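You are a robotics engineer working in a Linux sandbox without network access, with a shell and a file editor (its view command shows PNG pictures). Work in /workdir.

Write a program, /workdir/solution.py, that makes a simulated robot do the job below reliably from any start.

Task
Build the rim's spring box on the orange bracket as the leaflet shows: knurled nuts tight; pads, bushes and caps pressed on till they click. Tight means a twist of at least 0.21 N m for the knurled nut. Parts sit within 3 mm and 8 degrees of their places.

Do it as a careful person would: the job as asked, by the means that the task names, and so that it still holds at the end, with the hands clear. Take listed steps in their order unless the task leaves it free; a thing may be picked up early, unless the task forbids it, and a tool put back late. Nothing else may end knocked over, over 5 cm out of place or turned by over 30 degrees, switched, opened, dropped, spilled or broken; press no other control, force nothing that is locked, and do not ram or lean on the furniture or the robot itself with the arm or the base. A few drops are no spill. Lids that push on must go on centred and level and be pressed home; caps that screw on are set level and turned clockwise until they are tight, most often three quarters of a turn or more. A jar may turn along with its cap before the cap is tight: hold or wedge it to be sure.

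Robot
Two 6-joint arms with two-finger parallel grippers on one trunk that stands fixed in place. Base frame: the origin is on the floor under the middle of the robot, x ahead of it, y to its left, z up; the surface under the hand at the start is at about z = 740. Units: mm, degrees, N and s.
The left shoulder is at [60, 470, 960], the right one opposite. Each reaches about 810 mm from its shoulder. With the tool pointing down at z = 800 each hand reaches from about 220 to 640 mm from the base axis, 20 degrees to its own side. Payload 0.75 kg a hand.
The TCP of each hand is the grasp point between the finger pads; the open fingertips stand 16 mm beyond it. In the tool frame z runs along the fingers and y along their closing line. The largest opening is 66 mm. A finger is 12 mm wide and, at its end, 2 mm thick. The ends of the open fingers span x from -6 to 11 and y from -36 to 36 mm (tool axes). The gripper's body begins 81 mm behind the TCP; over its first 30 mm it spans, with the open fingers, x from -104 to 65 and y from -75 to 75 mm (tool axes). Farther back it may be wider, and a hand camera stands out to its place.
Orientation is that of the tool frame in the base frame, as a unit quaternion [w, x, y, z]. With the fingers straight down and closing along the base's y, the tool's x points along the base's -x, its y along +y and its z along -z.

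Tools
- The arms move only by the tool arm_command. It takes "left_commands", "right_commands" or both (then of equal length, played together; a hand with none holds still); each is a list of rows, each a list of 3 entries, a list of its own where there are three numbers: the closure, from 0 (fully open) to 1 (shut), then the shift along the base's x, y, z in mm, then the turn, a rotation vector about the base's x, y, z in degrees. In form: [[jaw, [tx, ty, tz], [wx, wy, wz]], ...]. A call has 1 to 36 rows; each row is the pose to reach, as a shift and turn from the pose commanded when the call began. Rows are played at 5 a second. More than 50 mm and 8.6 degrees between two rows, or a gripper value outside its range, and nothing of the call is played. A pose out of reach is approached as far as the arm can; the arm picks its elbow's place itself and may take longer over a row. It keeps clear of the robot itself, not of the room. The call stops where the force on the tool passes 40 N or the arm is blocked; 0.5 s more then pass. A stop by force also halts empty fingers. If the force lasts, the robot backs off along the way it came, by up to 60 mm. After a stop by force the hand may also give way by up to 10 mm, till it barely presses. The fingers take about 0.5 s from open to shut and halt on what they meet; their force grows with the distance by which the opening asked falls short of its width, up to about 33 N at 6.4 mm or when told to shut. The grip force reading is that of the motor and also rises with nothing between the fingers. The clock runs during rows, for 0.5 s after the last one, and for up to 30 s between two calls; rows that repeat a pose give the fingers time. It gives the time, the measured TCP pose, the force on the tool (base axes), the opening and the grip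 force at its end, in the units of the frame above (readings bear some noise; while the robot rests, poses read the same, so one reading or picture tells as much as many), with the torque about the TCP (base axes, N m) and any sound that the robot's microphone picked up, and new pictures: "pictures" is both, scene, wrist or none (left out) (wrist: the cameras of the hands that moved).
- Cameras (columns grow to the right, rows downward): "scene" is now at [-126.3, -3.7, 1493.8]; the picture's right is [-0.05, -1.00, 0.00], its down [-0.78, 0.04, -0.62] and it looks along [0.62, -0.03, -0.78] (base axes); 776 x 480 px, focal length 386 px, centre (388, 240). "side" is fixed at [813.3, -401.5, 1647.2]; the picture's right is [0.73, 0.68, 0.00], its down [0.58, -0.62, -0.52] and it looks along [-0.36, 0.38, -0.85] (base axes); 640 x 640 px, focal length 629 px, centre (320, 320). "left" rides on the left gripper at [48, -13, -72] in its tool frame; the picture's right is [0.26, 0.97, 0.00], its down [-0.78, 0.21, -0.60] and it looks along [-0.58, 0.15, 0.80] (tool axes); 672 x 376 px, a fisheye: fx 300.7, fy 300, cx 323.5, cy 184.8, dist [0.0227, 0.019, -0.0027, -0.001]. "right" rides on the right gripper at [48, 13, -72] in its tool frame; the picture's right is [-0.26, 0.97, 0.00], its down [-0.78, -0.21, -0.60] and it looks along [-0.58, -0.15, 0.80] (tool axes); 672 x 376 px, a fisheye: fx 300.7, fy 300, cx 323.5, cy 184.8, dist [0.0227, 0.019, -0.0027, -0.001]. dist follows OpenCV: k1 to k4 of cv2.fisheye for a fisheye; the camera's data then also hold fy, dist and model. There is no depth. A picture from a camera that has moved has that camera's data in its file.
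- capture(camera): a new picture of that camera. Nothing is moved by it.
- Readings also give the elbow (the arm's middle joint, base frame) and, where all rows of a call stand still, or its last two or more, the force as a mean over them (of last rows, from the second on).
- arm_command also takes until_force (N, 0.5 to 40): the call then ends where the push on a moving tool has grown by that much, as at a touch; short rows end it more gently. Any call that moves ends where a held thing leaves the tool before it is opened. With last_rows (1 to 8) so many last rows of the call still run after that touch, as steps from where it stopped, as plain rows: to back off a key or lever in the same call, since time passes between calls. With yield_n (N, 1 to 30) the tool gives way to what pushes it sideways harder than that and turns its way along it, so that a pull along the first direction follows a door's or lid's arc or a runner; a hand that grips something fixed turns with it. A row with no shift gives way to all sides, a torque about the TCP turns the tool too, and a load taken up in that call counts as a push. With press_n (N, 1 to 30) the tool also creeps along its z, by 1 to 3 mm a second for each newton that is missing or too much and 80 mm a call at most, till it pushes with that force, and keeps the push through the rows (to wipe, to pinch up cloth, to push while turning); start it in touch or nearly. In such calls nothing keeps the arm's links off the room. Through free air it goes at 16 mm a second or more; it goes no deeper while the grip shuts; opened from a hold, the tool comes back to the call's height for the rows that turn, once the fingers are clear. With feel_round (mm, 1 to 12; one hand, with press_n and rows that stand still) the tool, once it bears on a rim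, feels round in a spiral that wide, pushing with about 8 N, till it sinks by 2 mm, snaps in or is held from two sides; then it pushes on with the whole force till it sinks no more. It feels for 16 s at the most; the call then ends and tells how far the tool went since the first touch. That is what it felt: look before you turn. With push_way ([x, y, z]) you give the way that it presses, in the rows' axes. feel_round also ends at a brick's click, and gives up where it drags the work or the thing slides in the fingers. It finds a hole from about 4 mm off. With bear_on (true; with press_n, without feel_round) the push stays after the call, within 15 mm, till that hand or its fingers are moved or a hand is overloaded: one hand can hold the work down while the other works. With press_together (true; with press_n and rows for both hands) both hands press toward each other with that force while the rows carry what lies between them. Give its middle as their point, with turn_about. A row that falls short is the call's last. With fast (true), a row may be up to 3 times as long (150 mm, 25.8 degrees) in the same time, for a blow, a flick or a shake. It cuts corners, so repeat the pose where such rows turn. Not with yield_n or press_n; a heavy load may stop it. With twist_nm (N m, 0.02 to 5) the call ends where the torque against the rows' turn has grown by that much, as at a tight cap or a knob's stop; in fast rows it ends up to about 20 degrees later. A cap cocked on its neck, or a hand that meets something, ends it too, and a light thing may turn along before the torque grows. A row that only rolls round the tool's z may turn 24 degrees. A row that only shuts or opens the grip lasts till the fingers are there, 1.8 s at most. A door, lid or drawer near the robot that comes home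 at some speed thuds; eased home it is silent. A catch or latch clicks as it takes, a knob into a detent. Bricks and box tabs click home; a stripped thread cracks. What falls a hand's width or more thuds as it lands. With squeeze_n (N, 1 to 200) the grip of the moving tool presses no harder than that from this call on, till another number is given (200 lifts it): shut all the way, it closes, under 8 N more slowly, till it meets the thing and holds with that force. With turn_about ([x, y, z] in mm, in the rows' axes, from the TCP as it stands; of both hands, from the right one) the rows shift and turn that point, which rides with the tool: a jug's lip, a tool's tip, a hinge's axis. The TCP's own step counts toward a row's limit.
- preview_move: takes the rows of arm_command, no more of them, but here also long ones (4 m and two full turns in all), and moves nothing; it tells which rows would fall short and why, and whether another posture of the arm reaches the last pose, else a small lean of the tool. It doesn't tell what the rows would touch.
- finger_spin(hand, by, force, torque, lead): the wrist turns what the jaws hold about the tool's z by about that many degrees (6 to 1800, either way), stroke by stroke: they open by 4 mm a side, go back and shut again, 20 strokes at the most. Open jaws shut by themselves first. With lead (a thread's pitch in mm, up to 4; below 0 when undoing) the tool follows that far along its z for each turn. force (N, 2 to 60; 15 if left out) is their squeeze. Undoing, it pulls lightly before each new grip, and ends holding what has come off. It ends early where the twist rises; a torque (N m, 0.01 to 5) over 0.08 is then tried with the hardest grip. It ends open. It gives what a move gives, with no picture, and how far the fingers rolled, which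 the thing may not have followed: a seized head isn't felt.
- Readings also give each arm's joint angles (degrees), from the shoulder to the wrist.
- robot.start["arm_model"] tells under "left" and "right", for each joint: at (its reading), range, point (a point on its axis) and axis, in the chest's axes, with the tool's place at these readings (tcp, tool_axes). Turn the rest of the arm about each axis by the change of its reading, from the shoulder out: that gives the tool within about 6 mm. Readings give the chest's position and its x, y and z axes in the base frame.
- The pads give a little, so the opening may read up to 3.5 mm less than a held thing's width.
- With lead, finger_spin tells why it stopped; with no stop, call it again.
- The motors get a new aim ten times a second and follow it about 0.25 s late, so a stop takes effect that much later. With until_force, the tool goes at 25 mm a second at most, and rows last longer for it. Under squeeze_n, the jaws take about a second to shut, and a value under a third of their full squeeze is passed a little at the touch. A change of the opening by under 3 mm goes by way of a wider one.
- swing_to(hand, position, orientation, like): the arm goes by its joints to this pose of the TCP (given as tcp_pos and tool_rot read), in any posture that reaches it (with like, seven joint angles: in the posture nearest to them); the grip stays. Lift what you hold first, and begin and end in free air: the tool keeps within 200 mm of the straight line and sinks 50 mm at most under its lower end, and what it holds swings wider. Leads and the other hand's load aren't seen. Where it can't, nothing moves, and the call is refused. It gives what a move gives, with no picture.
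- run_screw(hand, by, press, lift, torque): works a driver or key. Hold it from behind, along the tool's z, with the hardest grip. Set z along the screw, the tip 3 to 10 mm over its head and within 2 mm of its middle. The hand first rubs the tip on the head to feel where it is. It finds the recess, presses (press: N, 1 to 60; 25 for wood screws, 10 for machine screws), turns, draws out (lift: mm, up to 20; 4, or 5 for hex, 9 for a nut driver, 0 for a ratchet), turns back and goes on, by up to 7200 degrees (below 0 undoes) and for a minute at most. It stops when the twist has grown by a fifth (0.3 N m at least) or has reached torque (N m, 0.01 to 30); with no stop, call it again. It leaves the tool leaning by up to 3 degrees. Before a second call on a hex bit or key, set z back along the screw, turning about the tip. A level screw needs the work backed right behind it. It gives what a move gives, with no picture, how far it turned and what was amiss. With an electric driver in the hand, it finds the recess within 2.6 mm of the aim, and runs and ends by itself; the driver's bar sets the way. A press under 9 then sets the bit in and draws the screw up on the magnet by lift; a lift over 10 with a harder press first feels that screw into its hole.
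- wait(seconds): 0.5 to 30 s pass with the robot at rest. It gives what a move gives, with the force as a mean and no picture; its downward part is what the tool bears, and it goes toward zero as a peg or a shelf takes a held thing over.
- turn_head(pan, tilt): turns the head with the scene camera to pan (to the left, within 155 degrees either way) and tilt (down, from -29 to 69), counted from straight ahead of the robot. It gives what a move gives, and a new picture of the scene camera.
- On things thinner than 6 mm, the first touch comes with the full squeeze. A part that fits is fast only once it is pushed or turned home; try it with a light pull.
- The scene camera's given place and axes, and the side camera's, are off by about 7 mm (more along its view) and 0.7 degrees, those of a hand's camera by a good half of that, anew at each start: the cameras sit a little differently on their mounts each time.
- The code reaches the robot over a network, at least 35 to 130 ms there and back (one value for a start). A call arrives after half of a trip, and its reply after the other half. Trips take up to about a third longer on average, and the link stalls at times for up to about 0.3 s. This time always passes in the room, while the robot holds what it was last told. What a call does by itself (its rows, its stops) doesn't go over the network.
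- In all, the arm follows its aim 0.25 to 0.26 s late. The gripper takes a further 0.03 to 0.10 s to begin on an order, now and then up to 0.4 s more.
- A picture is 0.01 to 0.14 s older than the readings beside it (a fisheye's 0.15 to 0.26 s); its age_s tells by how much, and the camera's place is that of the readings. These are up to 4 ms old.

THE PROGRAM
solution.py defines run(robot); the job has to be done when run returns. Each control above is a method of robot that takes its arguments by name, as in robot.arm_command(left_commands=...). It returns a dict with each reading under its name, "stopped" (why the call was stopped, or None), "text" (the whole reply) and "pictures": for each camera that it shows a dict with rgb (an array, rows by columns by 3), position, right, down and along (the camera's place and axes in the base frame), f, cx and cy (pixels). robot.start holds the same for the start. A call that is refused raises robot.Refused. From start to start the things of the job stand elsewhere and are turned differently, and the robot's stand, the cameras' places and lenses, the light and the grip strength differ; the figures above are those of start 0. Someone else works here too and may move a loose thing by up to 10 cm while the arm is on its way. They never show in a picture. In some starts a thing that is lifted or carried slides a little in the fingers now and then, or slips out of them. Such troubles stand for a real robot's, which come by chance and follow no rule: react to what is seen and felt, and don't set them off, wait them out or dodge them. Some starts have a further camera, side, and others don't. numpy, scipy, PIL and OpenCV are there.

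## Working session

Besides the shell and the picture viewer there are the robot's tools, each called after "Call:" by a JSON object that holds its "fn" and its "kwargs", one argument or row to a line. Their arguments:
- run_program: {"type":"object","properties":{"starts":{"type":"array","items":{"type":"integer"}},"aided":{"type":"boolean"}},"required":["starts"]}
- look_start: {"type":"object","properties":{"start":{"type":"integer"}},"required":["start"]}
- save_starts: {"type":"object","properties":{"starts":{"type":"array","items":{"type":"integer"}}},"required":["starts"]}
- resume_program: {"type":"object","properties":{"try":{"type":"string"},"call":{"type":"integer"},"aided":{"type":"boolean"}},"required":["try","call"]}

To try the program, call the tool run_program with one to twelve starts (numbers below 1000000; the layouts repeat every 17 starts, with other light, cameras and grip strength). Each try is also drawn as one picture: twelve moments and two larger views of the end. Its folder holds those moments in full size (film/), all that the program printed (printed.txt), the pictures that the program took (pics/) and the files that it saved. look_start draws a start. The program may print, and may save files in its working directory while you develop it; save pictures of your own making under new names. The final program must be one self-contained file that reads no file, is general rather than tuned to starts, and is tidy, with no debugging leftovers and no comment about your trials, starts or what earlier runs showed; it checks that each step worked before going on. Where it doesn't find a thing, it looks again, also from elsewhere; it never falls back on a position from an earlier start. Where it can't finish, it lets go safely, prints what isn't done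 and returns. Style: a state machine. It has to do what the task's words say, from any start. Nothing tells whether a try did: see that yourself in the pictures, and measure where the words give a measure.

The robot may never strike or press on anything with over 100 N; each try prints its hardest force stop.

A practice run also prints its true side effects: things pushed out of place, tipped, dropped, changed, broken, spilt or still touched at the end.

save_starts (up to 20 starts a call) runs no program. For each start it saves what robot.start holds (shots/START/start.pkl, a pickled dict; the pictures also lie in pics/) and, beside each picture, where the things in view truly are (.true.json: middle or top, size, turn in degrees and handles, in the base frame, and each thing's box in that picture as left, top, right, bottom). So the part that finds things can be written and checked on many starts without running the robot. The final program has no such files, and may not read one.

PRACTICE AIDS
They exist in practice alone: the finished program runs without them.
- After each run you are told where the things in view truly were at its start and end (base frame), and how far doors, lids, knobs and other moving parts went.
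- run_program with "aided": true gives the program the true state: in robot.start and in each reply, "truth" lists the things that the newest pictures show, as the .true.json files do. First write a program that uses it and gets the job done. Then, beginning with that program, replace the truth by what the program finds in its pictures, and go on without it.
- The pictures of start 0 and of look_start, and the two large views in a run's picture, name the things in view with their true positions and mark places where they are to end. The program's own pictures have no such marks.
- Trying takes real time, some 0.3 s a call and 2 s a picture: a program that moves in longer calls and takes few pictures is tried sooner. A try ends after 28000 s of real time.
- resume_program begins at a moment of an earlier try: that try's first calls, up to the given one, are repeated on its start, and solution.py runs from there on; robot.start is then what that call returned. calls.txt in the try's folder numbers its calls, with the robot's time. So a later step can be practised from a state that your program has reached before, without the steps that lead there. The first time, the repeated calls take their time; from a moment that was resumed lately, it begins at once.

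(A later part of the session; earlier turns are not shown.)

Call:
{"fn": "run_program", "kwargs": {
  "starts": [12,13,14,15,16,0,1,2,4,5,7,9],
  "aided": true
}}

```text
start 12: the program ran to its end; ended at 1642 s after 913 calls; force stops 0; side effects: none; picture: runs/045_start12/film.png
truly, at the start (base frame, mm): rim bracket middle [533.0, 8.0, 794.0], turned -94.0 degrees; rocker plate middle [649.0, 204.0, 754.0], turned -98.0 degrees; hinge pin middle [696.0, -285.0, 770.0], turned -3.0 degrees; spring cup middle [510.0, 272.0, 757.0], turned -92.0 degrees; coil spring middle [514.0, -142.0, 774.0], turned -85.0 degrees; spring keeper middle [524.0, -242.0, 758.0], turned -85.0 degrees; keeper washer middle [461.0, -147.0, 761.0], turned -85.0 degrees; spring cup middle [508.0, 222.0, 757.0], turned -92.0 degrees; coil spring middle [519.0, -192.0, 774.0], turned -15.0 degrees; spring keeper middle [528.0, -292.0, 758.0], turned -85.0 degrees; keeper washer middle [466.0, -197.0, 761.0], turned -85.0 degrees; pin cap middle [702.0, -166.0, 770.0], turned -3.0 degrees; bump pad middle [459.0, 324.0, 760.0], turned -92.0 degrees; mounting bush middle [456.0, 224.0, 759.0], turned -92.0 degrees; knurled nut middle [471.0, -247.0, 758.0], turned -85.0 degrees; thread cap middle [414.0, -202.0, 759.0], turned -85.0 degrees
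truly, at the end (base frame, mm): rim bracket middle [295.0, -29.0, 794.0], turned -97.0 degrees; rocker plate middle [301.0, -29.0, 775.0], turned -98.0 degrees; hinge pin middle [246.0, -21.0, 771.0], turned -7.0 degrees; spring cup middle [314.0, -59.0, 770.0], turned -116.0 degrees; coil spring middle [321.0, -4.0, 790.0], turned -76.0 degrees; spring keeper middle [321.0, -4.0, 814.0], turned -58.0 degrees; keeper washer middle [321.0, -4.0, 822.0], turned -126.0 degrees; spring cup middle [320.0, -4.0, 770.0], turned -18.0 degrees; coil spring middle [314.0, -59.0, 790.0], turned 3.0 degrees; spring keeper middle [315.0, -59.0, 814.0], turned -57.0 degrees; keeper washer middle [314.0, -59.0, 822.0], turned -130.0 degrees; pin cap middle [254.0, 43.0, 771.0], turned -7.0 degrees; bump pad middle [349.0, -65.0, 753.0], turned 113.0 degrees; mounting bush middle [331.0, -107.0, 748.0], turned -115.0 degrees; knurled nut middle [320.0, -3.0, 829.0], turned -104.0 degrees; thread cap middle [320.0, -4.0, 848.0], turned -61.0 degrees

start 13: the program ran to its end; ended at 800 s after 417 calls; force stops 9, the hardest at 58 N; side effects: none; picture: runs/045_start13/film.png
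truly, at the start (base frame, mm): rim bracket middle [585.0, 18.0, 794.0], turned -76.0 degrees; rocker plate middle [679.0, 230.0, 754.0], turned -88.0 degrees; hinge pin middle [704.0, -291.0, 770.0], turned -4.0 degrees; spring cup middle [521.0, 340.0, 757.0], turned -69.0 degrees; coil spring middle [587.0, -183.0, 774.0], turned -94.0 degrees; spring keeper middle [580.0, -283.0, 758.0], turned -94.0 degrees; keeper washer middle [534.0, -179.0, 761.0], turned -94.0 degrees; spring cup middle [539.0, 293.0, 757.0], turned -69.0 degrees; coil spring middle [583.0, -233.0, 774.0], turned -24.0 degrees; spring keeper middle [576.0, -333.0, 758.0], turned -94.0 degrees; keeper washer middle [531.0, -229.0, 761.0], turned -94.0 degrees; pin cap middle [712.0, -171.0, 770.0], turned -4.0 degrees; bump pad middle [455.0, 368.0, 760.0], turned -69.0 degrees; mounting bush middle [490.0, 275.0, 759.0], turned -69.0 degrees; knurled nut middle [527.0, -279.0, 758.0], turned -94.0 degrees; thread cap middle [479.0, -225.0, 759.0], turned -94.0 degrees
truly, at the end (base frame, mm): rim bracket middle [273.0, 25.0, 794.0], turned -94.0 degrees; rocker plate middle [679.0, 230.0, 754.0], turned -88.0 degrees; hinge pin middle [704.0, -291.0, 770.0], turned -4.0 degrees; spring cup middle [521.0, 340.0, 757.0], turned -69.0 degrees; coil spring middle [587.0, -183.0, 774.0], turned -94.0 degrees; spring keeper middle [580.0, -283.0, 758.0], turned -94.0 degrees; keeper washer middle [534.0, -179.0, 761.0], turned -94.0 degrees; spring cup middle [539.0, 293.0, 757.0], turned -69.0 degrees; coil spring middle [583.0, -233.0, 774.0], turned -24.0 degrees; spring keeper middle [576.0, -333.0, 758.0], turned -94.0 degrees; keeper washer middle [531.0, -229.0, 761.0], turned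 -94.0 degrees; pin cap middle [712.0, -171.0, 770.0], turned -4.0 degrees; bump pad middle [455.0, 368.0, 760.0], turned -69.0 degrees; mounting bush middle [313.0, -51.0, 748.0], turned -93.0 degrees; knurled nut middle [527.0, -279.0, 758.0], turned -94.0 degrees; thread cap middle [479.0, -225.0, 759.0], turned -94.0 degrees
Not done, since the left arm was stopped in row 19 (left hand): the force on the tool passed its limit at 40 N (the readings are from after the stop); the commanded pose is now the measured one: pad, pad, rocker, pin, pin cap, cup, cup, spring, spring, keeper, keeper, washer, washer, nut, nut, thread cap, thread cap

start 14: the program ran to its end; ended at 641 s after 344 calls; force stops 0; side effects: none; picture: runs/045_start14/film.png
truly, at the start (base frame, mm): rim bracket middle [566.0, 16.0, 794.0], turned -78.0 degrees; rocker plate middle [663.0, 244.0, 754.0], turned -107.0 degrees; hinge pin middle [677.0, -278.0, 770.0], turned 9.0 degrees; spring cup middle [500.0, 311.0, 757.0], turned -91.0 degrees; coil spring middle [504.0, -176.0, 774.0], turned -90.0 degrees; spring keeper middle [505.0, -276.0, 758.0], turned -90.0 degrees; keeper washer middle [451.0, -176.0, 761.0], turned -90.0 degrees; spring cup middle [499.0, 261.0, 757.0], turned -91.0 degrees; coil spring middle [504.0, -226.0, 774.0], turned -20.0 degrees; spring keeper middle [505.0, -326.0, 758.0], turned -90.0 degrees; keeper washer middle [451.0, -226.0, 761.0], turned -90.0 degrees; pin cap middle [659.0, -160.0, 770.0], turned 9.0 degrees; bump pad middle [449.0, 362.0, 760.0], turned -91.0 degrees; mounting bush middle [447.0, 262.0, 759.0], turned -91.0 degrees; knurled nut middle [452.0, -276.0, 758.0], turned -90.0 degrees; thread cap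 middle [399.0, -226.0, 759.0], turned -90.0 degrees
truly, at the end (base frame, mm): rim bracket middle [285.0, -7.0, 794.0], turned -84.0 degrees; rocker plate middle [281.0, -22.0, 811.0], turned -83.0 degrees; hinge pin middle [677.0, -278.0, 770.0], turned 9.0 degrees; spring cup middle [500.0, 311.0, 757.0], turned -91.0 degrees; coil spring middle [504.0, -176.0, 774.0], turned -90.0 degrees; spring keeper middle [505.0, -276.0, 758.0], turned -90.0 degrees; keeper washer middle [451.0, -176.0, 761.0], turned -90.0 degrees; spring cup middle [499.0, 261.0, 757.0], turned -91.0 degrees; coil spring middle [504.0, -226.0, 774.0], turned -20.0 degrees; spring keeper middle [505.0, -326.0, 758.0], turned -90.0 degrees; keeper washer middle [451.0, -226.0, 761.0], turned -90.0 degrees; pin cap middle [659.0, -160.0, 770.0], turned 9.0 degrees; bump pad middle [346.0, -31.0, 753.0], turned 114.0 degrees; mounting bush middle [337.0, -76.0, 748.0], turned -109.0 degrees; knurled nut middle [452.0, -276.0, 758.0], turned -90.0 degrees; thread cap middle [399.0, -226.0, 759.0], turned -90.0 degrees
Not done, since the rocker is out of reach: rocker, pin, pin cap, cup, cup, spring, spring, keeper, keeper, washer, washer, nut, nut, thread cap, thread cap

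start 15: the program ran to its end; ended at 1836 s after 1028 calls; force stops 0; side effects: none; picture: runs/045_start15/film.png
truly, at the start (base frame, mm): rim bracket middle [576.0, 31.0, 794.0], turned -82.0 degrees; rocker plate middle [670.0, 260.0, 754.0], turned -81.0 degrees; hinge pin middle [674.0, -270.0, 770.0], turned 16.0 degrees; spring cup middle [472.0, 282.0, 757.0], turned -117.0 degrees; coil spring middle [495.0, -143.0, 774.0], turned -90.0 degrees; spring keeper middle [495.0, -243.0, 758.0], turned -90.0 degrees; keeper washer middle [442.0, -143.0, 761.0], turned -90.0 degrees; spring cup middle [449.0, 238.0, 757.0], turned -117.0 degrees; coil spring middle [495.0, -193.0, 774.0], turned -20.0 degrees; spring keeper middle [496.0, -293.0, 758.0], turned -90.0 degrees; keeper washer middle [442.0, -193.0, 761.0], turned -90.0 degrees; pin cap middle [641.0, -155.0, 770.0], turned 16.0 degrees; bump pad middle [449.0, 351.0, 760.0], turned -117.0 degrees; mounting bush middle [403.0, 262.0, 759.0], turned -117.0 degrees; knurled nut middle [442.0, -243.0, 758.0], turned -90.0 degrees; thread cap middle [390.0, -194.0, 759.0], turned -90.0 degrees
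truly, at the end (base frame, mm): rim bracket middle [299.0, -18.0, 794.0], turned -97.0 degrees; rocker plate middle [304.0, -18.0, 775.0], turned -97.0 degrees; hinge pin middle [249.0, -10.0, 771.0], turned -7.0 degrees; spring cup middle [317.0, -48.0, 770.0], turned -141.0 degrees; coil spring middle [323.0, 7.0, 790.0], turned -80.0 degrees; spring keeper middle [324.0, 7.0, 814.0], turned -60.0 degrees; keeper washer middle [324.0, 7.0, 822.0], turned -129.0 degrees; spring cup middle [324.0, 7.0, 770.0], turned -13.0 degrees; coil spring middle [317.0, -48.0, 790.0], turned 3.0 degrees; spring keeper middle [317.0, -48.0, 814.0], turned -59.0 degrees; keeper washer middle [317.0, -48.0, 822.0], turned -131.0 degrees; pin cap middle [257.0, 54.0, 771.0], turned 173.0 degrees; bump pad middle [353.0, -55.0, 753.0], turned 77.0 degrees; mounting bush middle [335.0, -97.0, 748.0], turned -136.0 degrees; knurled nut middle [324.0, 7.0, 829.0], turned -115.0 degrees; thread cap middle [324.0, 7.0, 846.0], turned -72.0 degrees

start 16: the program ran to its end; ended at 1877 s after 987 calls; force stops 0; side effects: none; picture: runs/045_start16/film.png
truly, at the start (base frame, mm): rim bracket middle [531.0, 18.0, 794.0], turned -89.0 degrees; rocker plate middle [664.0, 234.0, 754.0], turned -123.0 degrees; hinge pin middle [601.0, -301.0, 770.0], turned 6.0 degrees; spring cup middle [496.0, 279.0, 757.0], turned -74.0 degrees; coil spring middle [520.0, -194.0, 774.0], turned -100.0 degrees; spring keeper middle [501.0, -293.0, 758.0], turned -100.0 degrees; keeper washer middle [467.0, -185.0, 761.0], turned -100.0 degrees; spring cup middle [509.0, 231.0, 757.0], turned -74.0 degrees; coil spring middle [511.0, -244.0, 774.0], turned -30.0 degrees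; spring keeper middle [492.0, -342.0, 758.0], turned -100.0 degrees; keeper washer middle [458.0, -234.0, 761.0], turned -100.0 degrees; pin cap middle [588.0, -182.0, 770.0], turned 6.0 degrees; bump pad middle [432.0, 313.0, 760.0], turned -74.0 degrees; mounting bush middle [459.0, 217.0, 759.0], turned -74.0 degrees; knurled nut middle [449.0, -283.0, 758.0], turned -100.0 degrees; thread cap middle [407.0, -225.0, 759.0], turned -100.0 degrees
truly, at the end (base frame, mm): rim bracket middle [306.0, -16.0, 794.0], turned -99.0 degrees; rocker plate middle [311.0, -15.0, 775.0], turned -99.0 degrees; hinge pin middle [257.0, -6.0, 771.0], turned -8.0 degrees; spring cup middle [324.0, -46.0, 770.0], turned -99.0 degrees; coil spring middle [332.0, 9.0, 790.0], turned -83.0 degrees; spring keeper middle [332.0, 9.0, 814.0], turned -75.0 degrees; keeper washer middle [332.0, 9.0, 822.0], turned -132.0 degrees; spring cup middle [332.0, 9.0, 770.0], turned -22.0 degrees; coil spring middle [323.0, -46.0, 790.0], turned -19.0 degrees; spring keeper middle [323.0, -46.0, 814.0], turned -81.0 degrees; keeper washer middle [323.0, -46.0, 822.0], turned -139.0 degrees; pin cap middle [266.0, 58.0, 771.0], turned -8.0 degrees; bump pad middle [359.0, -54.0, 753.0], turned 123.0 degrees; mounting bush middle [340.0, -96.0, 748.0], turned -99.0 degrees; knurled nut middle [332.0, 8.0, 829.0], turned 105.0 degrees; thread cap middle [332.0, 8.0, 846.0], turned -72.0 degrees

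start 0: the program ran to its end; ended at 1745 s after 970 calls; force stops 0; side effects: none; picture: runs/045_start0/film.png
truly, at the start (base frame, mm): rim bracket middle [587.0, 13.0, 794.0], turned -82.0 degrees; rocker plate middle [647.0, 245.0, 754.0], turned -95.0 degrees; hinge pin middle [671.0, -267.0, 770.0], turned 0.0 degrees; spring cup middle [471.0, 290.0, 757.0], turned -117.0 degrees; coil spring middle [574.0, -196.0, 774.0], turned -99.0 degrees; spring keeper middle [559.0, -295.0, 758.0], turned -99.0 degrees; keeper washer middle [521.0, -188.0, 761.0], turned -99.0 degrees; spring cup middle [448.0, 245.0, 757.0], turned -117.0 degrees; coil spring middle [566.0, -245.0, 774.0], turned -29.0 degrees; spring keeper middle [551.0, -344.0, 758.0], turned -99.0 degrees; keeper washer middle [514.0, -238.0, 761.0], turned -99.0 degrees; pin cap middle [670.0, -147.0, 770.0], turned 0.0 degrees; bump pad middle [447.0, 358.0, 760.0], turned -117.0 degrees; mounting bush middle [402.0, 269.0, 759.0], turned -117.0 degrees; knurled nut middle [507.0, -287.0, 758.0], turned -99.0 degrees; thread cap middle [463.0, -230.0, 759.0], turned -99.0 degrees
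truly, at the end (base frame, mm): rim bracket middle [291.0, -36.0, 794.0], turned -96.0 degrees; rocker plate middle [295.0, -36.0, 775.0], turned -97.0 degrees; hinge pin middle [240.0, -29.0, 771.0], turned -6.0 degrees; spring cup middle [309.0, -67.0, 770.0], turned -148.0 degrees; coil spring middle [315.0, -10.0, 790.0], turned -83.0 degrees; spring keeper middle [315.0, -10.0, 814.0], turned -71.0 degrees; keeper washer middle [315.0, -10.0, 822.0], turned -133.0 degrees; spring cup middle [315.0, -10.0, 770.0], turned -20.0 degrees; coil spring middle [309.0, -66.0, 790.0], turned 0.0 degrees; spring keeper middle [310.0, -66.0, 814.0], turned -70.0 degrees; keeper washer middle [309.0, -66.0, 822.0], turned -138.0 degrees; pin cap middle [247.0, 35.0, 771.0], turned -6.0 degrees; bump pad middle [345.0, -72.0, 753.0], turned 78.0 degrees; mounting bush middle [328.0, -114.0, 748.0], turned -136.0 degrees; knurled nut middle [315.0, -11.0, 829.0], turned -162.0 degrees; thread cap middle [315.0, -11.0, 846.0], turned -68.0 degrees

start 1: the program ran to its end; ended at 3595 s after 1466 calls; force stops 0; side effects: sb nut0 on the floor; picture: runs/045_start1/film.png
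truly, at the start (base frame, mm): rim bracket middle [576.0, 32.0, 794.0], turned -97.0 degrees; rocker plate middle [664.0, 211.0, 754.0], turned -83.0 degrees; hinge pin middle [658.0, -282.0, 770.0], turned -22.0 degrees; spring cup middle [486.0, 287.0, 757.0], turned -106.0 degrees; coil spring middle [545.0, -131.0, 774.0], turned -93.0 degrees; spring keeper middle [540.0, -231.0, 758.0], turned -93.0 degrees; keeper washer middle [492.0, -128.0, 761.0], turned -93.0 degrees; spring cup middle [472.0, 239.0, 757.0], turned -106.0 degrees; coil spring middle [542.0, -181.0, 774.0], turned -23.0 degrees; spring keeper middle [537.0, -281.0, 758.0], turned -93.0 degrees; keeper washer middle [489.0, -178.0, 761.0], turned -93.0 degrees; pin cap middle [703.0, -171.0, 770.0], turned -22.0 degrees; bump pad middle [450.0, 349.0, 760.0], turned -106.0 degrees; mounting bush middle [422.0, 253.0, 759.0], turned -106.0 degrees; knurled nut middle [487.0, -228.0, 758.0], turned -93.0 degrees; thread cap middle [437.0, -176.0, 759.0], turned -93.0 degrees
truly, at the end (base frame, mm): rim bracket middle [301.0, -13.0, 794.0], turned -89.0 degrees; rocker plate middle [306.0, -13.0, 775.0], turned -89.0 degrees; hinge pin middle [251.0, -12.0, 771.0], turned 1.0 degrees; spring cup middle [324.0, -40.0, 770.0], turned -119.0 degrees; coil spring middle [323.0, 15.0, 791.0], turned -72.0 degrees; spring keeper middle [323.0, 16.0, 815.0], turned -61.0 degrees; keeper washer middle [323.0, 16.0, 822.0], turned -119.0 degrees; spring cup middle [323.0, 15.0, 770.0], turned -10.0 degrees; coil spring middle [324.0, -41.0, 791.0], turned 13.0 degrees; spring keeper middle [324.0, -40.0, 815.0], turned -47.0 degrees; keeper washer middle [324.0, -40.0, 822.0], turned -118.0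 degrees; pin cap middle [249.0, 53.0, 771.0], turned 1.0 degrees; bump pad middle [360.0, -41.0, 753.0], turned 79.0 degrees; mounting bush middle [348.0, -86.0, 748.0], turned -123.0 degrees; knurled nut middle [633.0, -835.0, 6.0], turned -152.0 degrees; thread cap middle [438.0, -176.0, 759.0], turned -93.0 degrees
Not done, since the nut is not on its stud: nut, nut, thread cap, thread cap

start 2: the program ran to its end; ended at 468 s after 271 calls; force stops 7, the hardest at 52 N; side effects: none; picture: runs/045_start2/film.png
truly, at the start (base frame, mm): rim bracket middle [532.0, -4.0, 794.0], turned -78.0 degrees; rocker plate middle [666.0, 257.0, 754.0], turned -58.0 degrees; hinge pin middle [695.0, -197.0, 770.0], turned 12.0 degrees; spring cup middle [492.0, 307.0, 757.0], turned -86.0 degrees; coil spring middle [511.0, -158.0, 774.0], turned -89.0 degrees; spring keeper middle [514.0, -258.0, 758.0], turned -89.0 degrees; keeper washer middle [458.0, -160.0, 761.0], turned -89.0 degrees; spring cup middle [495.0, 257.0, 757.0], turned -86.0 degrees; coil spring middle [512.0, -208.0, 774.0], turned -19.0 degrees; spring keeper middle [515.0, -308.0, 758.0], turned -89.0 degrees; keeper washer middle [459.0, -210.0, 761.0], turned -89.0 degrees; pin cap middle [671.0, -79.0, 770.0], turned 12.0 degrees; bump pad middle [437.0, 353.0, 760.0], turned -86.0 degrees; mounting bush middle [443.0, 253.0, 759.0], turned -86.0 degrees; knurled nut middle [461.0, -260.0, 758.0], turned -89.0 degrees; thread cap middle [408.0, -211.0, 759.0], turned -89.0 degrees
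truly, at the end (base frame, mm): rim bracket middle [256.0, 57.0, 794.0], turned -93.0 degrees; rocker plate middle [666.0, 257.0, 754.0], turned -58.0 degrees; hinge pin middle [695.0, -197.0, 770.0], turned 12.0 degrees; spring cup middle [495.0, 279.0, 757.0], turned -84.0 degrees; coil spring middle [511.0, -158.0, 774.0], turned -89.0 degrees; spring keeper middle [514.0, -258.0, 758.0], turned -89.0 degrees; keeper washer middle [458.0, -160.0, 761.0], turned -89.0 degrees; spring cup middle [499.0, 229.0, 757.0], turned -84.0 degrees; coil spring middle [512.0, -208.0, 774.0], turned -19.0 degrees; spring keeper middle [515.0, -308.0, 758.0], turned -89.0 degrees; keeper washer middle [459.0, -210.0, 761.0], turned -89.0 degrees; pin cap middle [671.0, -79.0, 770.0], turned 12.0 degrees; bump pad middle [312.0, 25.0, 753.0], turned 123.0 degrees; mounting bush middle [297.0, -18.0, 748.0], turned -104.0 degrees; knurled nut middle [461.0, -260.0, 758.0], turned -89.0 degrees; thread cap middle [408.0, -211.0, 759.0], turned -89.0 degrees
Not done, since the left arm does not reach: rocker, pin, pin cap, cup, cup, spring, spring, keeper, keeper, washer, washer, nut, nut, thread cap, thread cap

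start 4: the program ran to its end; ended at 3787 s after 2142 calls; force stops 0; side effects: none; picture: runs/045_start4/film.png
truly, at the start (base frame, mm): rim bracket middle [609.0, 28.0, 794.0], turned -85.0 degrees; rocker plate middle [659.0, 229.0, 754.0], turned -76.0 degrees; hinge pin middle [676.0, -246.0, 770.0], turned -12.0 degrees; spring cup middle [479.0, 324.0, 757.0], turned -69.0 degrees; coil spring middle [521.0, -153.0, 774.0], turned -64.0 degrees; spring keeper middle [565.0, -243.0, 758.0], turned -64.0 degrees; keeper washer middle [473.0, -176.0, 761.0], turned -64.0 degrees; spring cup middle [497.0, 278.0, 757.0], turned -69.0 degrees; coil spring middle [543.0, -198.0, 774.0], turned 6.0 degrees; spring keeper middle [586.0, -288.0, 758.0], turned -64.0 degrees; keeper washer middle [495.0, -221.0, 761.0], turned -64.0 degrees; pin cap middle [700.0, -128.0, 770.0], turned -12.0 degrees; bump pad middle [413.0, 353.0, 760.0], turned -69.0 degrees; mounting bush middle [448.0, 259.0, 759.0], turned -69.0 degrees; knurled nut middle [517.0, -266.0, 758.0], turned -64.0 degrees; thread cap middle [448.0, -244.0, 759.0], turned -64.0 degrees
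truly, at the end (base frame, mm): rim bracket middle [327.0, 5.0, 794.0], turned -77.0 degrees; rocker plate middle [332.0, 6.0, 775.0], turned -77.0 degrees; hinge pin middle [278.0, -5.0, 771.0], turned 13.0 degrees; spring cup middle [354.0, -17.0, 770.0], turned -89.0 degrees; coil spring middle [342.0, 38.0, 790.0], turned -62.0 degrees; spring keeper middle [343.0, 38.0, 814.0], turned -20.0 degrees; keeper washer middle [342.0, 38.0, 822.0], turned -112.0 degrees; spring cup middle [342.0, 38.0, 770.0], turned 1.0 degrees; coil spring middle [354.0, -17.0, 790.0], turned 45.0 degrees; spring keeper middle [355.0, -17.0, 814.0], turned -25.0 degrees; keeper washer middle [355.0, -17.0, 822.0], turned -128.0 degrees; pin cap middle [264.0, 58.0, 771.0], turned 13.0 degrees; bump pad middle [391.0, -11.0, 753.0], turned 146.0 degrees; mounting bush middle [388.0, -57.0, 748.0], turned -77.0 degrees; knurled nut middle [342.0, 37.0, 829.0], turned -109.0 degrees; thread cap middle [448.0, -243.0, 759.0], turned -64.0 degrees
Not done, since the bracket is not where it was: nut, thread cap, thread cap

start 5: the program ran to its end; ended at 2012 s after 1119 calls; force stops 3, the hardest at 40 N; side effects: none; picture: runs/045_start5/film.png
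truly, at the start (base frame, mm): rim bracket middle [567.0, 8.0, 794.0], turned -95.0 degrees; rocker plate middle [653.0, 211.0, 754.0], turned -95.0 degrees; hinge pin middle [699.0, -232.0, 770.0], turned 3.0 degrees; spring cup middle [504.0, 279.0, 757.0], turned -106.0 degrees; coil spring middle [589.0, -201.0, 774.0], turned -110.0 degrees; spring keeper middle [554.0, -295.0, 758.0], turned -110.0 degrees; keeper washer middle [540.0, -182.0, 761.0], turned -110.0 degrees; spring cup middle [491.0, 231.0, 757.0], turned -106.0 degrees; coil spring middle [572.0, -248.0, 774.0], turned -40.0 degrees; spring keeper middle [537.0, -341.0, 758.0], turned -110.0 degrees; keeper washer middle [522.0, -229.0, 761.0], turned -110.0 degrees; pin cap middle [692.0, -112.0, 770.0], turned 3.0 degrees; bump pad middle [468.0, 341.0, 760.0], turned -106.0 degrees; mounting bush middle [441.0, 245.0, 759.0], turned -106.0 degrees; knurled nut middle [505.0, -276.0, 758.0], turned -110.0 degrees; thread cap middle [473.0, -211.0, 759.0], turned -110.0 degrees
truly, at the end (base frame, mm): rim bracket middle [297.0, -39.0, 794.0], turned -97.0 degrees; rocker plate middle [301.0, -38.0, 775.0], turned -97.0 degrees; hinge pin middle [247.0, -30.0, 771.0], turned -7.0 degrees; spring cup middle [315.0, -69.0, 770.0], turned -137.0 degrees; coil spring middle [322.0, -13.0, 790.0], turned -88.0 degrees; spring keeper middle [322.0, -14.0, 814.0], turned -88.0 degrees; keeper washer middle [323.0, -13.0, 822.0], turned -131.0 degrees; spring cup middle [322.0, -14.0, 770.0], turned -20.0 degrees; coil spring middle [314.0, -70.0, 790.0], turned -18.0 degrees; spring keeper middle [315.0, -69.0, 814.0], turned -78.0 degrees; keeper washer middle [315.0, -68.0, 822.0], turned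 -131.0 degrees; pin cap middle [255.0, 34.0, 771.0], turned 173.0 degrees; bump pad middle [351.0, -76.0, 753.0], turned 83.0 degrees; mounting bush middle [332.0, -118.0, 748.0], turned -133.0 degrees; knurled nut middle [322.0, -14.0, 829.0], turned -111.0 degrees; thread cap middle [322.0, -14.0, 846.0], turned -80.0 degrees

start 7: the program ran to its end; ended at 1739 s after 974 calls; force stops 0; side effects: none; picture: runs/045_start7/film.png
truly, at the start (base frame, mm): rim bracket middle [596.0, 30.0, 794.0], turned -98.0 degrees; rocker plate middle [650.0, 253.0, 754.0], turned -93.0 degrees; hinge pin middle [670.0, -273.0, 770.0], turned 1.0 degrees; spring cup middle [509.0, 313.0, 757.0], turned -93.0 degrees; coil spring middle [588.0, -150.0, 774.0], turned -85.0 degrees; spring keeper middle [597.0, -249.0, 758.0], turned -85.0 degrees; keeper washer middle [535.0, -155.0, 761.0], turned -85.0 degrees; spring cup middle [507.0, 263.0, 757.0], turned -93.0 degrees; coil spring middle [592.0, -199.0, 774.0], turned -15.0 degrees; spring keeper middle [602.0, -299.0, 758.0], turned -85.0 degrees; keeper washer middle [540.0, -204.0, 761.0], turned -85.0 degrees; pin cap middle [667.0, -153.0, 770.0], turned 1.0 degrees; bump pad middle [460.0, 365.0, 760.0], turned -93.0 degrees; mounting bush middle [455.0, 265.0, 759.0], turned -93.0 degrees; knurled nut middle [544.0, -254.0, 758.0], turned -85.0 degrees; thread cap middle [488.0, -209.0, 759.0], turned -85.0 degrees
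truly, at the end (base frame, mm): rim bracket middle [317.0, -28.0, 794.0], turned -95.0 degrees; rocker plate middle [322.0, -28.0, 775.0], turned -96.0 degrees; hinge pin middle [266.0, -22.0, 771.0], turned -5.0 degrees; spring cup middle [335.0, -59.0, 770.0], turned -122.0 degrees; coil spring middle [341.0, -3.0, 790.0], turned -80.0 degrees; spring keeper middle [341.0, -3.0, 814.0], turned -61.0 degrees; keeper washer middle [341.0, -2.0, 822.0], turned -123.0 degrees; spring cup middle [342.0, -2.0, 770.0], turned -17.0 degrees; coil spring middle [336.0, -59.0, 790.0], turned 5.0 degrees; spring keeper middle [336.0, -58.0, 814.0], turned -57.0 degrees; keeper washer middle [336.0, -58.0, 822.0], turned -129.0 degrees; pin cap middle [273.0, 43.0, 771.0], turned -5.0 degrees; bump pad middle [372.0, -64.0, 753.0], turned 103.0 degrees; mounting bush middle [355.0, -106.0, 748.0], turned -119.0 degrees; knurled nut middle [341.0, -3.0, 829.0], turned -102.0 degrees; thread cap middle [341.0, -2.0, 848.0], turned -42.0 degrees

start 9: the program ran to its end; ended at 1726 s after 935 calls; force stops 0; side effects: none; picture: runs/045_start9/film.png
truly, at the start (base frame, mm): rim bracket middle [550.0, 27.0, 794.0], turned -92.0 degrees; rocker plate middle [668.0, 248.0, 754.0], turned -99.0 degrees; hinge pin middle [667.0, -246.0, 770.0], turned -10.0 degrees; spring cup middle [485.0, 297.0, 757.0], turned -91.0 degrees; coil spring middle [574.0, -157.0, 774.0], turned -93.0 degrees; spring keeper middle [568.0, -257.0, 758.0], turned -93.0 degrees; keeper washer middle [521.0, -154.0, 761.0], turned -93.0 degrees; spring cup middle [484.0, 247.0, 757.0], turned -91.0 degrees; coil spring middle [571.0, -207.0, 774.0], turned -23.0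 degrees; spring keeper middle [565.0, -307.0, 758.0], turned -93.0 degrees; keeper washer middle [518.0, -204.0, 761.0], turned -93.0 degrees; pin cap middle [689.0, -128.0, 770.0], turned -10.0 degrees; bump pad middle [434.0, 348.0, 760.0], turned -91.0 degrees; mounting bush middle [432.0, 248.0, 759.0], turned -91.0 degrees; knurled nut middle [515.0, -254.0, 758.0], turned -93.0 degrees; thread cap middle [466.0, -201.0, 759.0], turned -93.0 degrees
truly, at the end (base frame, mm): rim bracket middle [287.0, -38.0, 794.0], turned -98.0 degrees; rocker plate middle [292.0, -38.0, 775.0], turned -99.0 degrees; hinge pin middle [238.0, -29.0, 771.0], turned -8.0 degrees; spring cup middle [305.0, -69.0, 770.0], turned -123.0 degrees; coil spring middle [312.0, -14.0, 790.0], turned -88.0 degrees; spring keeper middle [313.0, -14.0, 814.0], turned -71.0 degrees; keeper washer middle [313.0, -13.0, 822.0], turned -133.0 degrees; spring cup middle [313.0, -14.0, 770.0], turned -18.0 degrees; coil spring middle [305.0, -70.0, 790.0], turned -3.0 degrees; spring keeper middle [305.0, -69.0, 814.0], turned -63.0 degrees; keeper washer middle [305.0, -69.0, 822.0], turned -108.0 degrees; pin cap middle [247.0, 35.0, 771.0], turned -8.0 degrees; bump pad middle [340.0, -76.0, 753.0], turned 94.0 degrees; mounting bush middle [321.0, -118.0, 748.0], turned -116.0 degrees; knurled nut middle [313.0, -14.0, 829.0], turned -128.0 degrees; thread cap middle [313.0, -14.0, 846.0], turned -70.0 degrees
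```

```bash
cd /workdir; W=70 N=12 ./S 045; for d in runs/045_*; do echo $d; grep -E "TORQUE" $d/log.txt | cut -c1-260; done
```

```text
045_start0 steps=19 #524 CHECK DOUBTS spring 3.9970983083804015|
045_start1 steps=15 #511 CHECK DOUBTS spring 5.795184658996931|#571 the right arm was stopped in row 9 (right hand): the held thing l|#672 the right arm was stopped in row 12 (right hand): the held thing |#697 the nut is not on its stud|#792 the nut is not on its stud|#891 the nut is not on its stud|#992 the nut is not on its stud|#1085 the nut is not on its stud|#1171 the nut is not on its stud|#1263 the nut is not on its stud|#1356 the nut is not on its stud|#1458 the nut is not on its stud|
045_start2 steps=4 #184 the left arm was stopped in row 6 (left hand): the force on the t|#190 the left arm was stopped in row 6 (left hand): the arm was blocke|#196 the left arm was stopped in row 5 (left hand): the force on the t|#202 the left arm was stopped in row 5 (left hand): the force on the t|#208 the left arm was stopped in row 4 (left hand): the force on the t|#213 the left arm was stopped in row 8 (left hand): the force on the t|#218 the left arm was stopped in row 8 (left hand): the force on the t|#234 the left arm was stopped in row 14 (left hand): the force on the |#260 the bracket is not where it was|#264 the left arm does not reach|
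045_start4 steps=16 #107 the bush is not where it was|#541 CHECK DOUBTS spring 5.946777537742577|#1086 the nut does not get tight|#1269 the nut does not get tight|#1442 the nut does not get tight|#1471 the nut is not on its stud|#1500 the bracket is not where it was|#1754 the nut does not get tight|#1947 the nut does not get tight|#2077 the nut is not on its stud|#2104 the bracket is not where it was|#2132 the bracket is not where it was|
045_start5 steps=19 #373 the pin cap does not click|#406 the pin cap does not click|#409 the left arm was stopped in row 6 (left hand): the force on the t|#436 the pin cap does not click|#439 the left arm was stopped in row 6 (left hand): the force on the t|#473 the pin cap does not click|#476 the left arm was stopped in row 6 (left hand): the force on the t|#623 CHECK DOUBTS spring 5.275881906417283|#638 CHECK DOUBTS spring 6.3950622418892635|
045_start7 steps=19 #490 CHECK DOUBTS spring 6.505759702357466|#889 the thread cap is not where it was|
045_start9 steps=19 
045_start12 steps=19 
045_start13 steps=2 #207 the left arm was stopped in row 6 (left hand): the force on the t|#213 the left arm was stopped in row 6 (left hand): the force on the t|#219 the left arm was stopped in row 5 (left hand): the force on the t|#225 the left arm was stopped in row 6 (left hand): the force on the t|#231 the left arm was stopped in row 5 (left hand): the force on the t|#247 the left hand has come down on something|#296 the left hand has come down on something|#334 the left arm was stopped in row 17 (left hand): the force on the |#348 the left arm was stopped in row 6 (left hand): the force on the t|#372 the bracket is not where it was|#374 the left arm does not reach|#377 the left arm was stopped in row 26 (left hand): the force on the |
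045_start14 steps=4 #234 the left arm was stopped in row 8 (left hand): the held thing lef|#241 the bracket is not where it was|#248 the bracket is not where it was|#255 the bracket is not where it was|#262 the bracket is not where it was|#269 the bracket is not where it was|#276 the bracket is not where it was|#306 the bracket is not where it was|#340 the rocker is out of reach|
045_start15 steps=19 #103 the bush is not where it was|#414 the pin cap does not click|
045_start16 steps=19 
runs/045_start0
[1397.6 #782] TORQUE [0.0, 0.27, 0.27, 0.26, 0.28, 0.34, 0.31, 0.31, 0.29, 0.24, 0.26, 0.27, 0.23, 0.15, 0.13, 0.16, 0.29, 0.17, 0.46] TRUE [322.0,1.0,829.0]
[1634.6 #904] TORQUE [0.0, 0.3, 0.27, 0.31, 0.3, 0.29, 0.26, 0.22, 0.2, 0.17, 0.04, 0.16, 0.26, 0.35, 0.32, 0.38] TRUE [315.0,-11.0,829.0]
runs/045_start1
runs/045_start12
[1288.2 #717] TORQUE [0.0, 0.2, 0.23, 0.21, 0.25, 0.25, 0.21, 0.17, 0.18, 0.18, 0.29, 0.33, 0.35] TRUE [326.0,8.0,829.0]
[1524.0 #840] TORQUE [0.0, 0.24, 0.3, 0.33, 0.31, 0.34, 0.37] TRUE [320.0,-3.0,829.0]
runs/045_start13
runs/045_start14
runs/045_start15
[1483.1 #835] TORQUE [0.0, 0.15, 0.34, 0.35, 0.4] TRUE [329.0,14.0,829.0]
[1720.5 #959] TORQUE [0.0, 0.24, 0.24, 0.29, 0.3, 0.29, 0.31, 0.37] TRUE [324.0,7.0,829.0]
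runs/045_start16
[1413.2 #748] TORQUE [0.0, 0.24, 0.29, 0.27, 0.26, 0.26, 0.16, 0.11, 0.02, 0.09, 0.21, 0.26, 0.32, 0.41] TRUE [339.0,-5.0,829.0]
[1707.1 #900] TORQUE [0.0, 0.24, 0.23, 0.26, 0.32, 0.33, 0.28, 0.28, 0.27, 0.26, 0.28, 0.21, 0.21, 0.16, 0.1, -0.01, 0.2, 0.28, 0.35, 0.38] TRUE [331.0,-2.0,829.0]
runs/045_start2
runs/045_start4
[1529.2 #836] TORQUE [0.0, 0.16, 0.24, 0.3, 0.34, 0.27, 0.28, 0.22, 0.17, 0.18, 0.12, 0.07, 0.14, -0.01, 0.31, 0.09, 0.08, 0.1, 0.26, 0.34, 0.05, 0.12, 0.13, 0.25, 0.36] TRUE [341.0,13.0,829.0]
[1783.0 #970] TORQUE [0.0, 0.18, 0.25, 0.26, 0.29, 0.25, 0.2, 0.21, 0.16, 0.06, 0.08, 0.17, 0.18, 0.02, -0.01, 0.03, 0.12, -0.01, -0.0, 0.05, -0.02, -0.0, 0.06] TRUE [335.0,5.0,829.0]
[1840.5 #1006] TORQUE [0.0, 0.01, 0.02, -0.01, 0.04, 0.02, 0.03, -0.02, 0.05, 0.05, 0.04, 0.02, 0.01, 0.02, -0.01, -0.01, 0.03, 0.02, 0.03, 0.03] TRUE [337.0,-3.0,829.0]
[1900.8 #1045] TORQUE [0.0, 0.02, 0.03, 0.03, 0.02, 0.05, -0.0, -0.0, 0.04, -0.0, 0.05, 0.04, 0.03, 0.04, -0.01, 0.0, 0.02, 0.01, 0.01, 0.04] TRUE [340.0,-6.0,829.0]
[1962.2 #1085] TORQUE [0.0, 0.24, 0.17, 0.2, 0.06, 0.02, 0.08, -0.02, 0.03, -0.0, -0.03, 0.01, 0.09, 0.0, -0.01, 0.04, -0.01, 0.01, -0.01, -0.02, 0.05] TRUE [348.0,-4.0,829.0]
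[2036.5 #1135] TORQUE [0.0, 0.25, 0.27, 0.24, 0.27, 0.24, 0.19, 0.12, 0.07, 0.09, 0.17, 0.04, -0.05, 0.07, -0.02, 0.06, 0.01, 0.04, 0.06, 0.04, 0.04, -0.01, 0.02, 0.02] TRUE [359.0,6.0,829.0]
[2105.5 #1181] TORQUE [0.0, 0.27, 0.31, 0.28, 0.19, 0.23, 0.22, 0.15, 0.04, 0.01, 0.11, 0.19, 0.21, 0.2, 0.2, -0.02, 0.11, 0.15, 0.19, -0.02, 0.02, 0.03, 0.02, 0.05, 0.03] TRUE [362.0,3.0,829.0]
[2170.5 #1224] TORQUE [0.0, 0.23, 0.26, 0.27, 0.24, 0.2, 0.16, 0.09, 0.04, 0.15, 0.21, 0.19, 0.2, 0.02, 0.09, 0.1, 0.2, -0.01, -0.01, 0.04, -0.01, 0.02, 0.01, 0.01] TRUE [364.0,-3.0,829.0]
[2236.3 #1268] TORQUE [0.0, 0.23, 0.26, 0.23, 0.21, 0.16, 0.04, 0.09, 0.11, 0.05, -0.01, 0.01, 0.03, -0.01, 0.03, 0.01, -0.02, -0.0, 0.02, 0.05, 0.03, -0.01] TRUE [366.0,-2.0,829.0]
[2314.6 #1320] TORQUE [0.0, 0.25, 0.27, 0.27, 0.17, 0.17, 0.07, 0.1, 0.15, 0.15, 0.03, 0.02, 0.05, 0.01, 0.03, 0.05, -0.0, -0.0, 0.02, -0.01, 0.03, -0.02] TRUE [378.0,8.0,829.0]
[2377.7 #1362] TORQUE [0.0, 0.25, 0.29, 0.25, 0.2, 0.23, 0.18, 0.05, 0.1, 0.14, 0.16, -0.02, 0.04, 0.03, 0.02, -0.0, 0.01, 0.03, 0.06, 0.01, 0.01, -0.03, 0.0] TRUE [386.0,12.0,829.0]
[2439.2 #1403] TORQUE [0.0, 0.27, 0.25, 0.22, 0.22, 0.26, 0.19, 0.06, 0.06, 0.15, -0.04, 0.02, 0.01, 0.0, 0.0, 0.02, -0.02, 0.01, 0.03, -0.0, -0.06, -0.02, 0.01] TRUE [395.0,16.0,829.0]
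[2495.7 #1441] TORQUE [0.0, 0.27, 0.27, 0.22, 0.19, -0.02, 0.06, 0.16, 0.01, 0.02, 0.01, -0.02, -0.0, -0.01, 0.06, 0.02, 0.0, 0.05, 0.04, 0.04, 0.0, 0.01] TRUE [407.0,27.0,829.0]
[2914.7 #1615] TORQUE [0.0, 0.29, 0.31, 0.2, 0.21, 0.2, 0.14, 0.04, 0.02, 0.18, 0.23, 0.27, 0.23, 0.23, 0.18, 0.06, 0.06, 0.17, -0.01, -0.01, 0.01, -0.01, 0.05, -0.0, -0.02] TRUE [359.0,38.0,829.0]
[2979.9 #1659] TORQUE [0.0, 0.31, 0.19, 0.22, 0.16, 0.09, 0.07, -0.01, 0.1, 0.19, 0.27, 0.24, 0.2, 0.21, 0.2, 0.02, 0.12, 0.18, 0.04, 0.04, 0.01, 0.07, 0.05, -0.0] TRUE [361.0,34.0,829.0]
[3049.7 #1706] TORQUE [0.0, 0.33, 0.33, 0.25, 0.24, 0.21, 0.17, 0.15, 0.11, -0.02, 0.13, 0.3, 0.31, 0.29, 0.24, 0.23, 0.23, 0.13, 0.09, 0.11, 0.16, 0.19, 0.2, 0.22, 0.26, 0.01, 0.1] TRUE [361.0,31.0,829.0]
[3119.7 #1753] TORQUE [0.0, 0.3, 0.29, 0.23, 0.25, 0.18, 0.01, 0.06, 0.14, 0.21, 0.2, -0.07, 0.02, 0.03, 0.02, -0.0, -0.01, 0.0, 0.02, 0.01, 0.01, 0.01, -0.02] TRUE [363.0,31.0,829.0]
[3202.7 #1808] TORQUE [0.0, 0.35, 0.28, 0.23, 0.21, 0.18, 0.18, 0.07, 0.02, 0.04, 0.15, 0.26, 0.24, 0.25, 0.26, 0.23, 0.16, 0.14, 0.17, 0.28, -0.0, 0.02, 0.04, 0.04, -0.02, 0.02] TRUE [367.0,28.0,829.0]
[3272.1 #1854] TORQUE [0.0, 0.23, 0.29, 0.24, 0.19, 0.16, 0.15, 0.08, 0.03, 0.17, 0.25, 0.32, 0.29, 0.31, 0.21, 0.21, 0.22, 0.1, 0.16, 0.01, 0.15, 0.28, 0.31, 0.34, 0.31, 0.24, 0.22, 0.25] TRUE [367.0,27.0,829.0]
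[3343.5 #1901] TORQUE [0.0, 0.29, 0.28, 0.22, 0.25, 0.2, 0.16, 0.08, 0.1, 0.15, 0.18, 0.0, 0.02, 0.02, -0.01, 0.01, -0.0, -0.04, -0.03, 0.04, -0.01, -0.03, 0.03] TRUE [368.0,27.0,829.0]
[3414.6 #1946] TORQUE [0.0, 0.29, 0.34, 0.27, 0.26, 0.23, 0.19, 0.03, 0.07, 0.15, 0.17, 0.02, -0.01, 0.01, -0.0, 0.03, 0.03, 0.05, 0.05, 0.01, 0.04, 0.02, 0.01] TRUE [373.0,26.0,829.0]
[3501.6 #2003] TORQUE [0.0, 0.29, 0.27, 0.23, 0.17, 0.19, 0.15, 0.08, 0.05, 0.18, 0.22, 0.27, 0.21, 0.22, 0.1, 0.04, 0.13, 0.13, 0.01, 0.0, 0.03, 0.02, 0.02, 0.02] TRUE [378.0,25.0,829.0]
[3577.4 #2052] TORQUE [0.0, 0.27, 0.31, 0.24, 0.24, 0.24, 0.15, 0.05, 0.09, 0.16, -0.0, 0.0, 0.04, 0.0, 0.0, -0.01, 0.02, -0.01, 0.0, 0.01, 0.01, 0.02, 0.05] TRUE [379.0,24.0,829.0]
runs/045_start5
[1656.8 #926] TORQUE [0.0, 0.25, 0.26, 0.32, 0.29, 0.33, 0.37] TRUE [329.0,-1.0,829.0]
[1896.9 #1048] TORQUE [0.0, 0.22, 0.29, 0.3, 0.27, 0.37] TRUE [322.0,-14.0,829.0]
runs/045_start7
[1356.2 #762] TORQUE [0.0, 0.27, 0.2, 0.3, 0.23, 0.27, 0.32, 0.29, 0.4] TRUE [347.0,6.0,829.0]
[1587.7 #883] TORQUE [0.0, 0.22, 0.25, 0.28, 0.3, 0.31, 0.35] TRUE [341.0,-2.0,829.0]
runs/045_start9
[1331.1 #722] TORQUE [0.0, 0.37] TRUE [321.0,0.0,829.0]
[1387.0 #755] TORQUE [0.0, 0.17, 0.09, 0.15, 0.25, 0.23, 0.28, 0.27, 0.34, 0.32, 0.37] TRUE [321.0,-1.0,829.0]
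[1619.7 #871] TORQUE [0.0, 0.28, 0.31, 0.36] TRUE [313.0,-14.0,829.0]
```

View /workdir/runs/045_start12/film.png

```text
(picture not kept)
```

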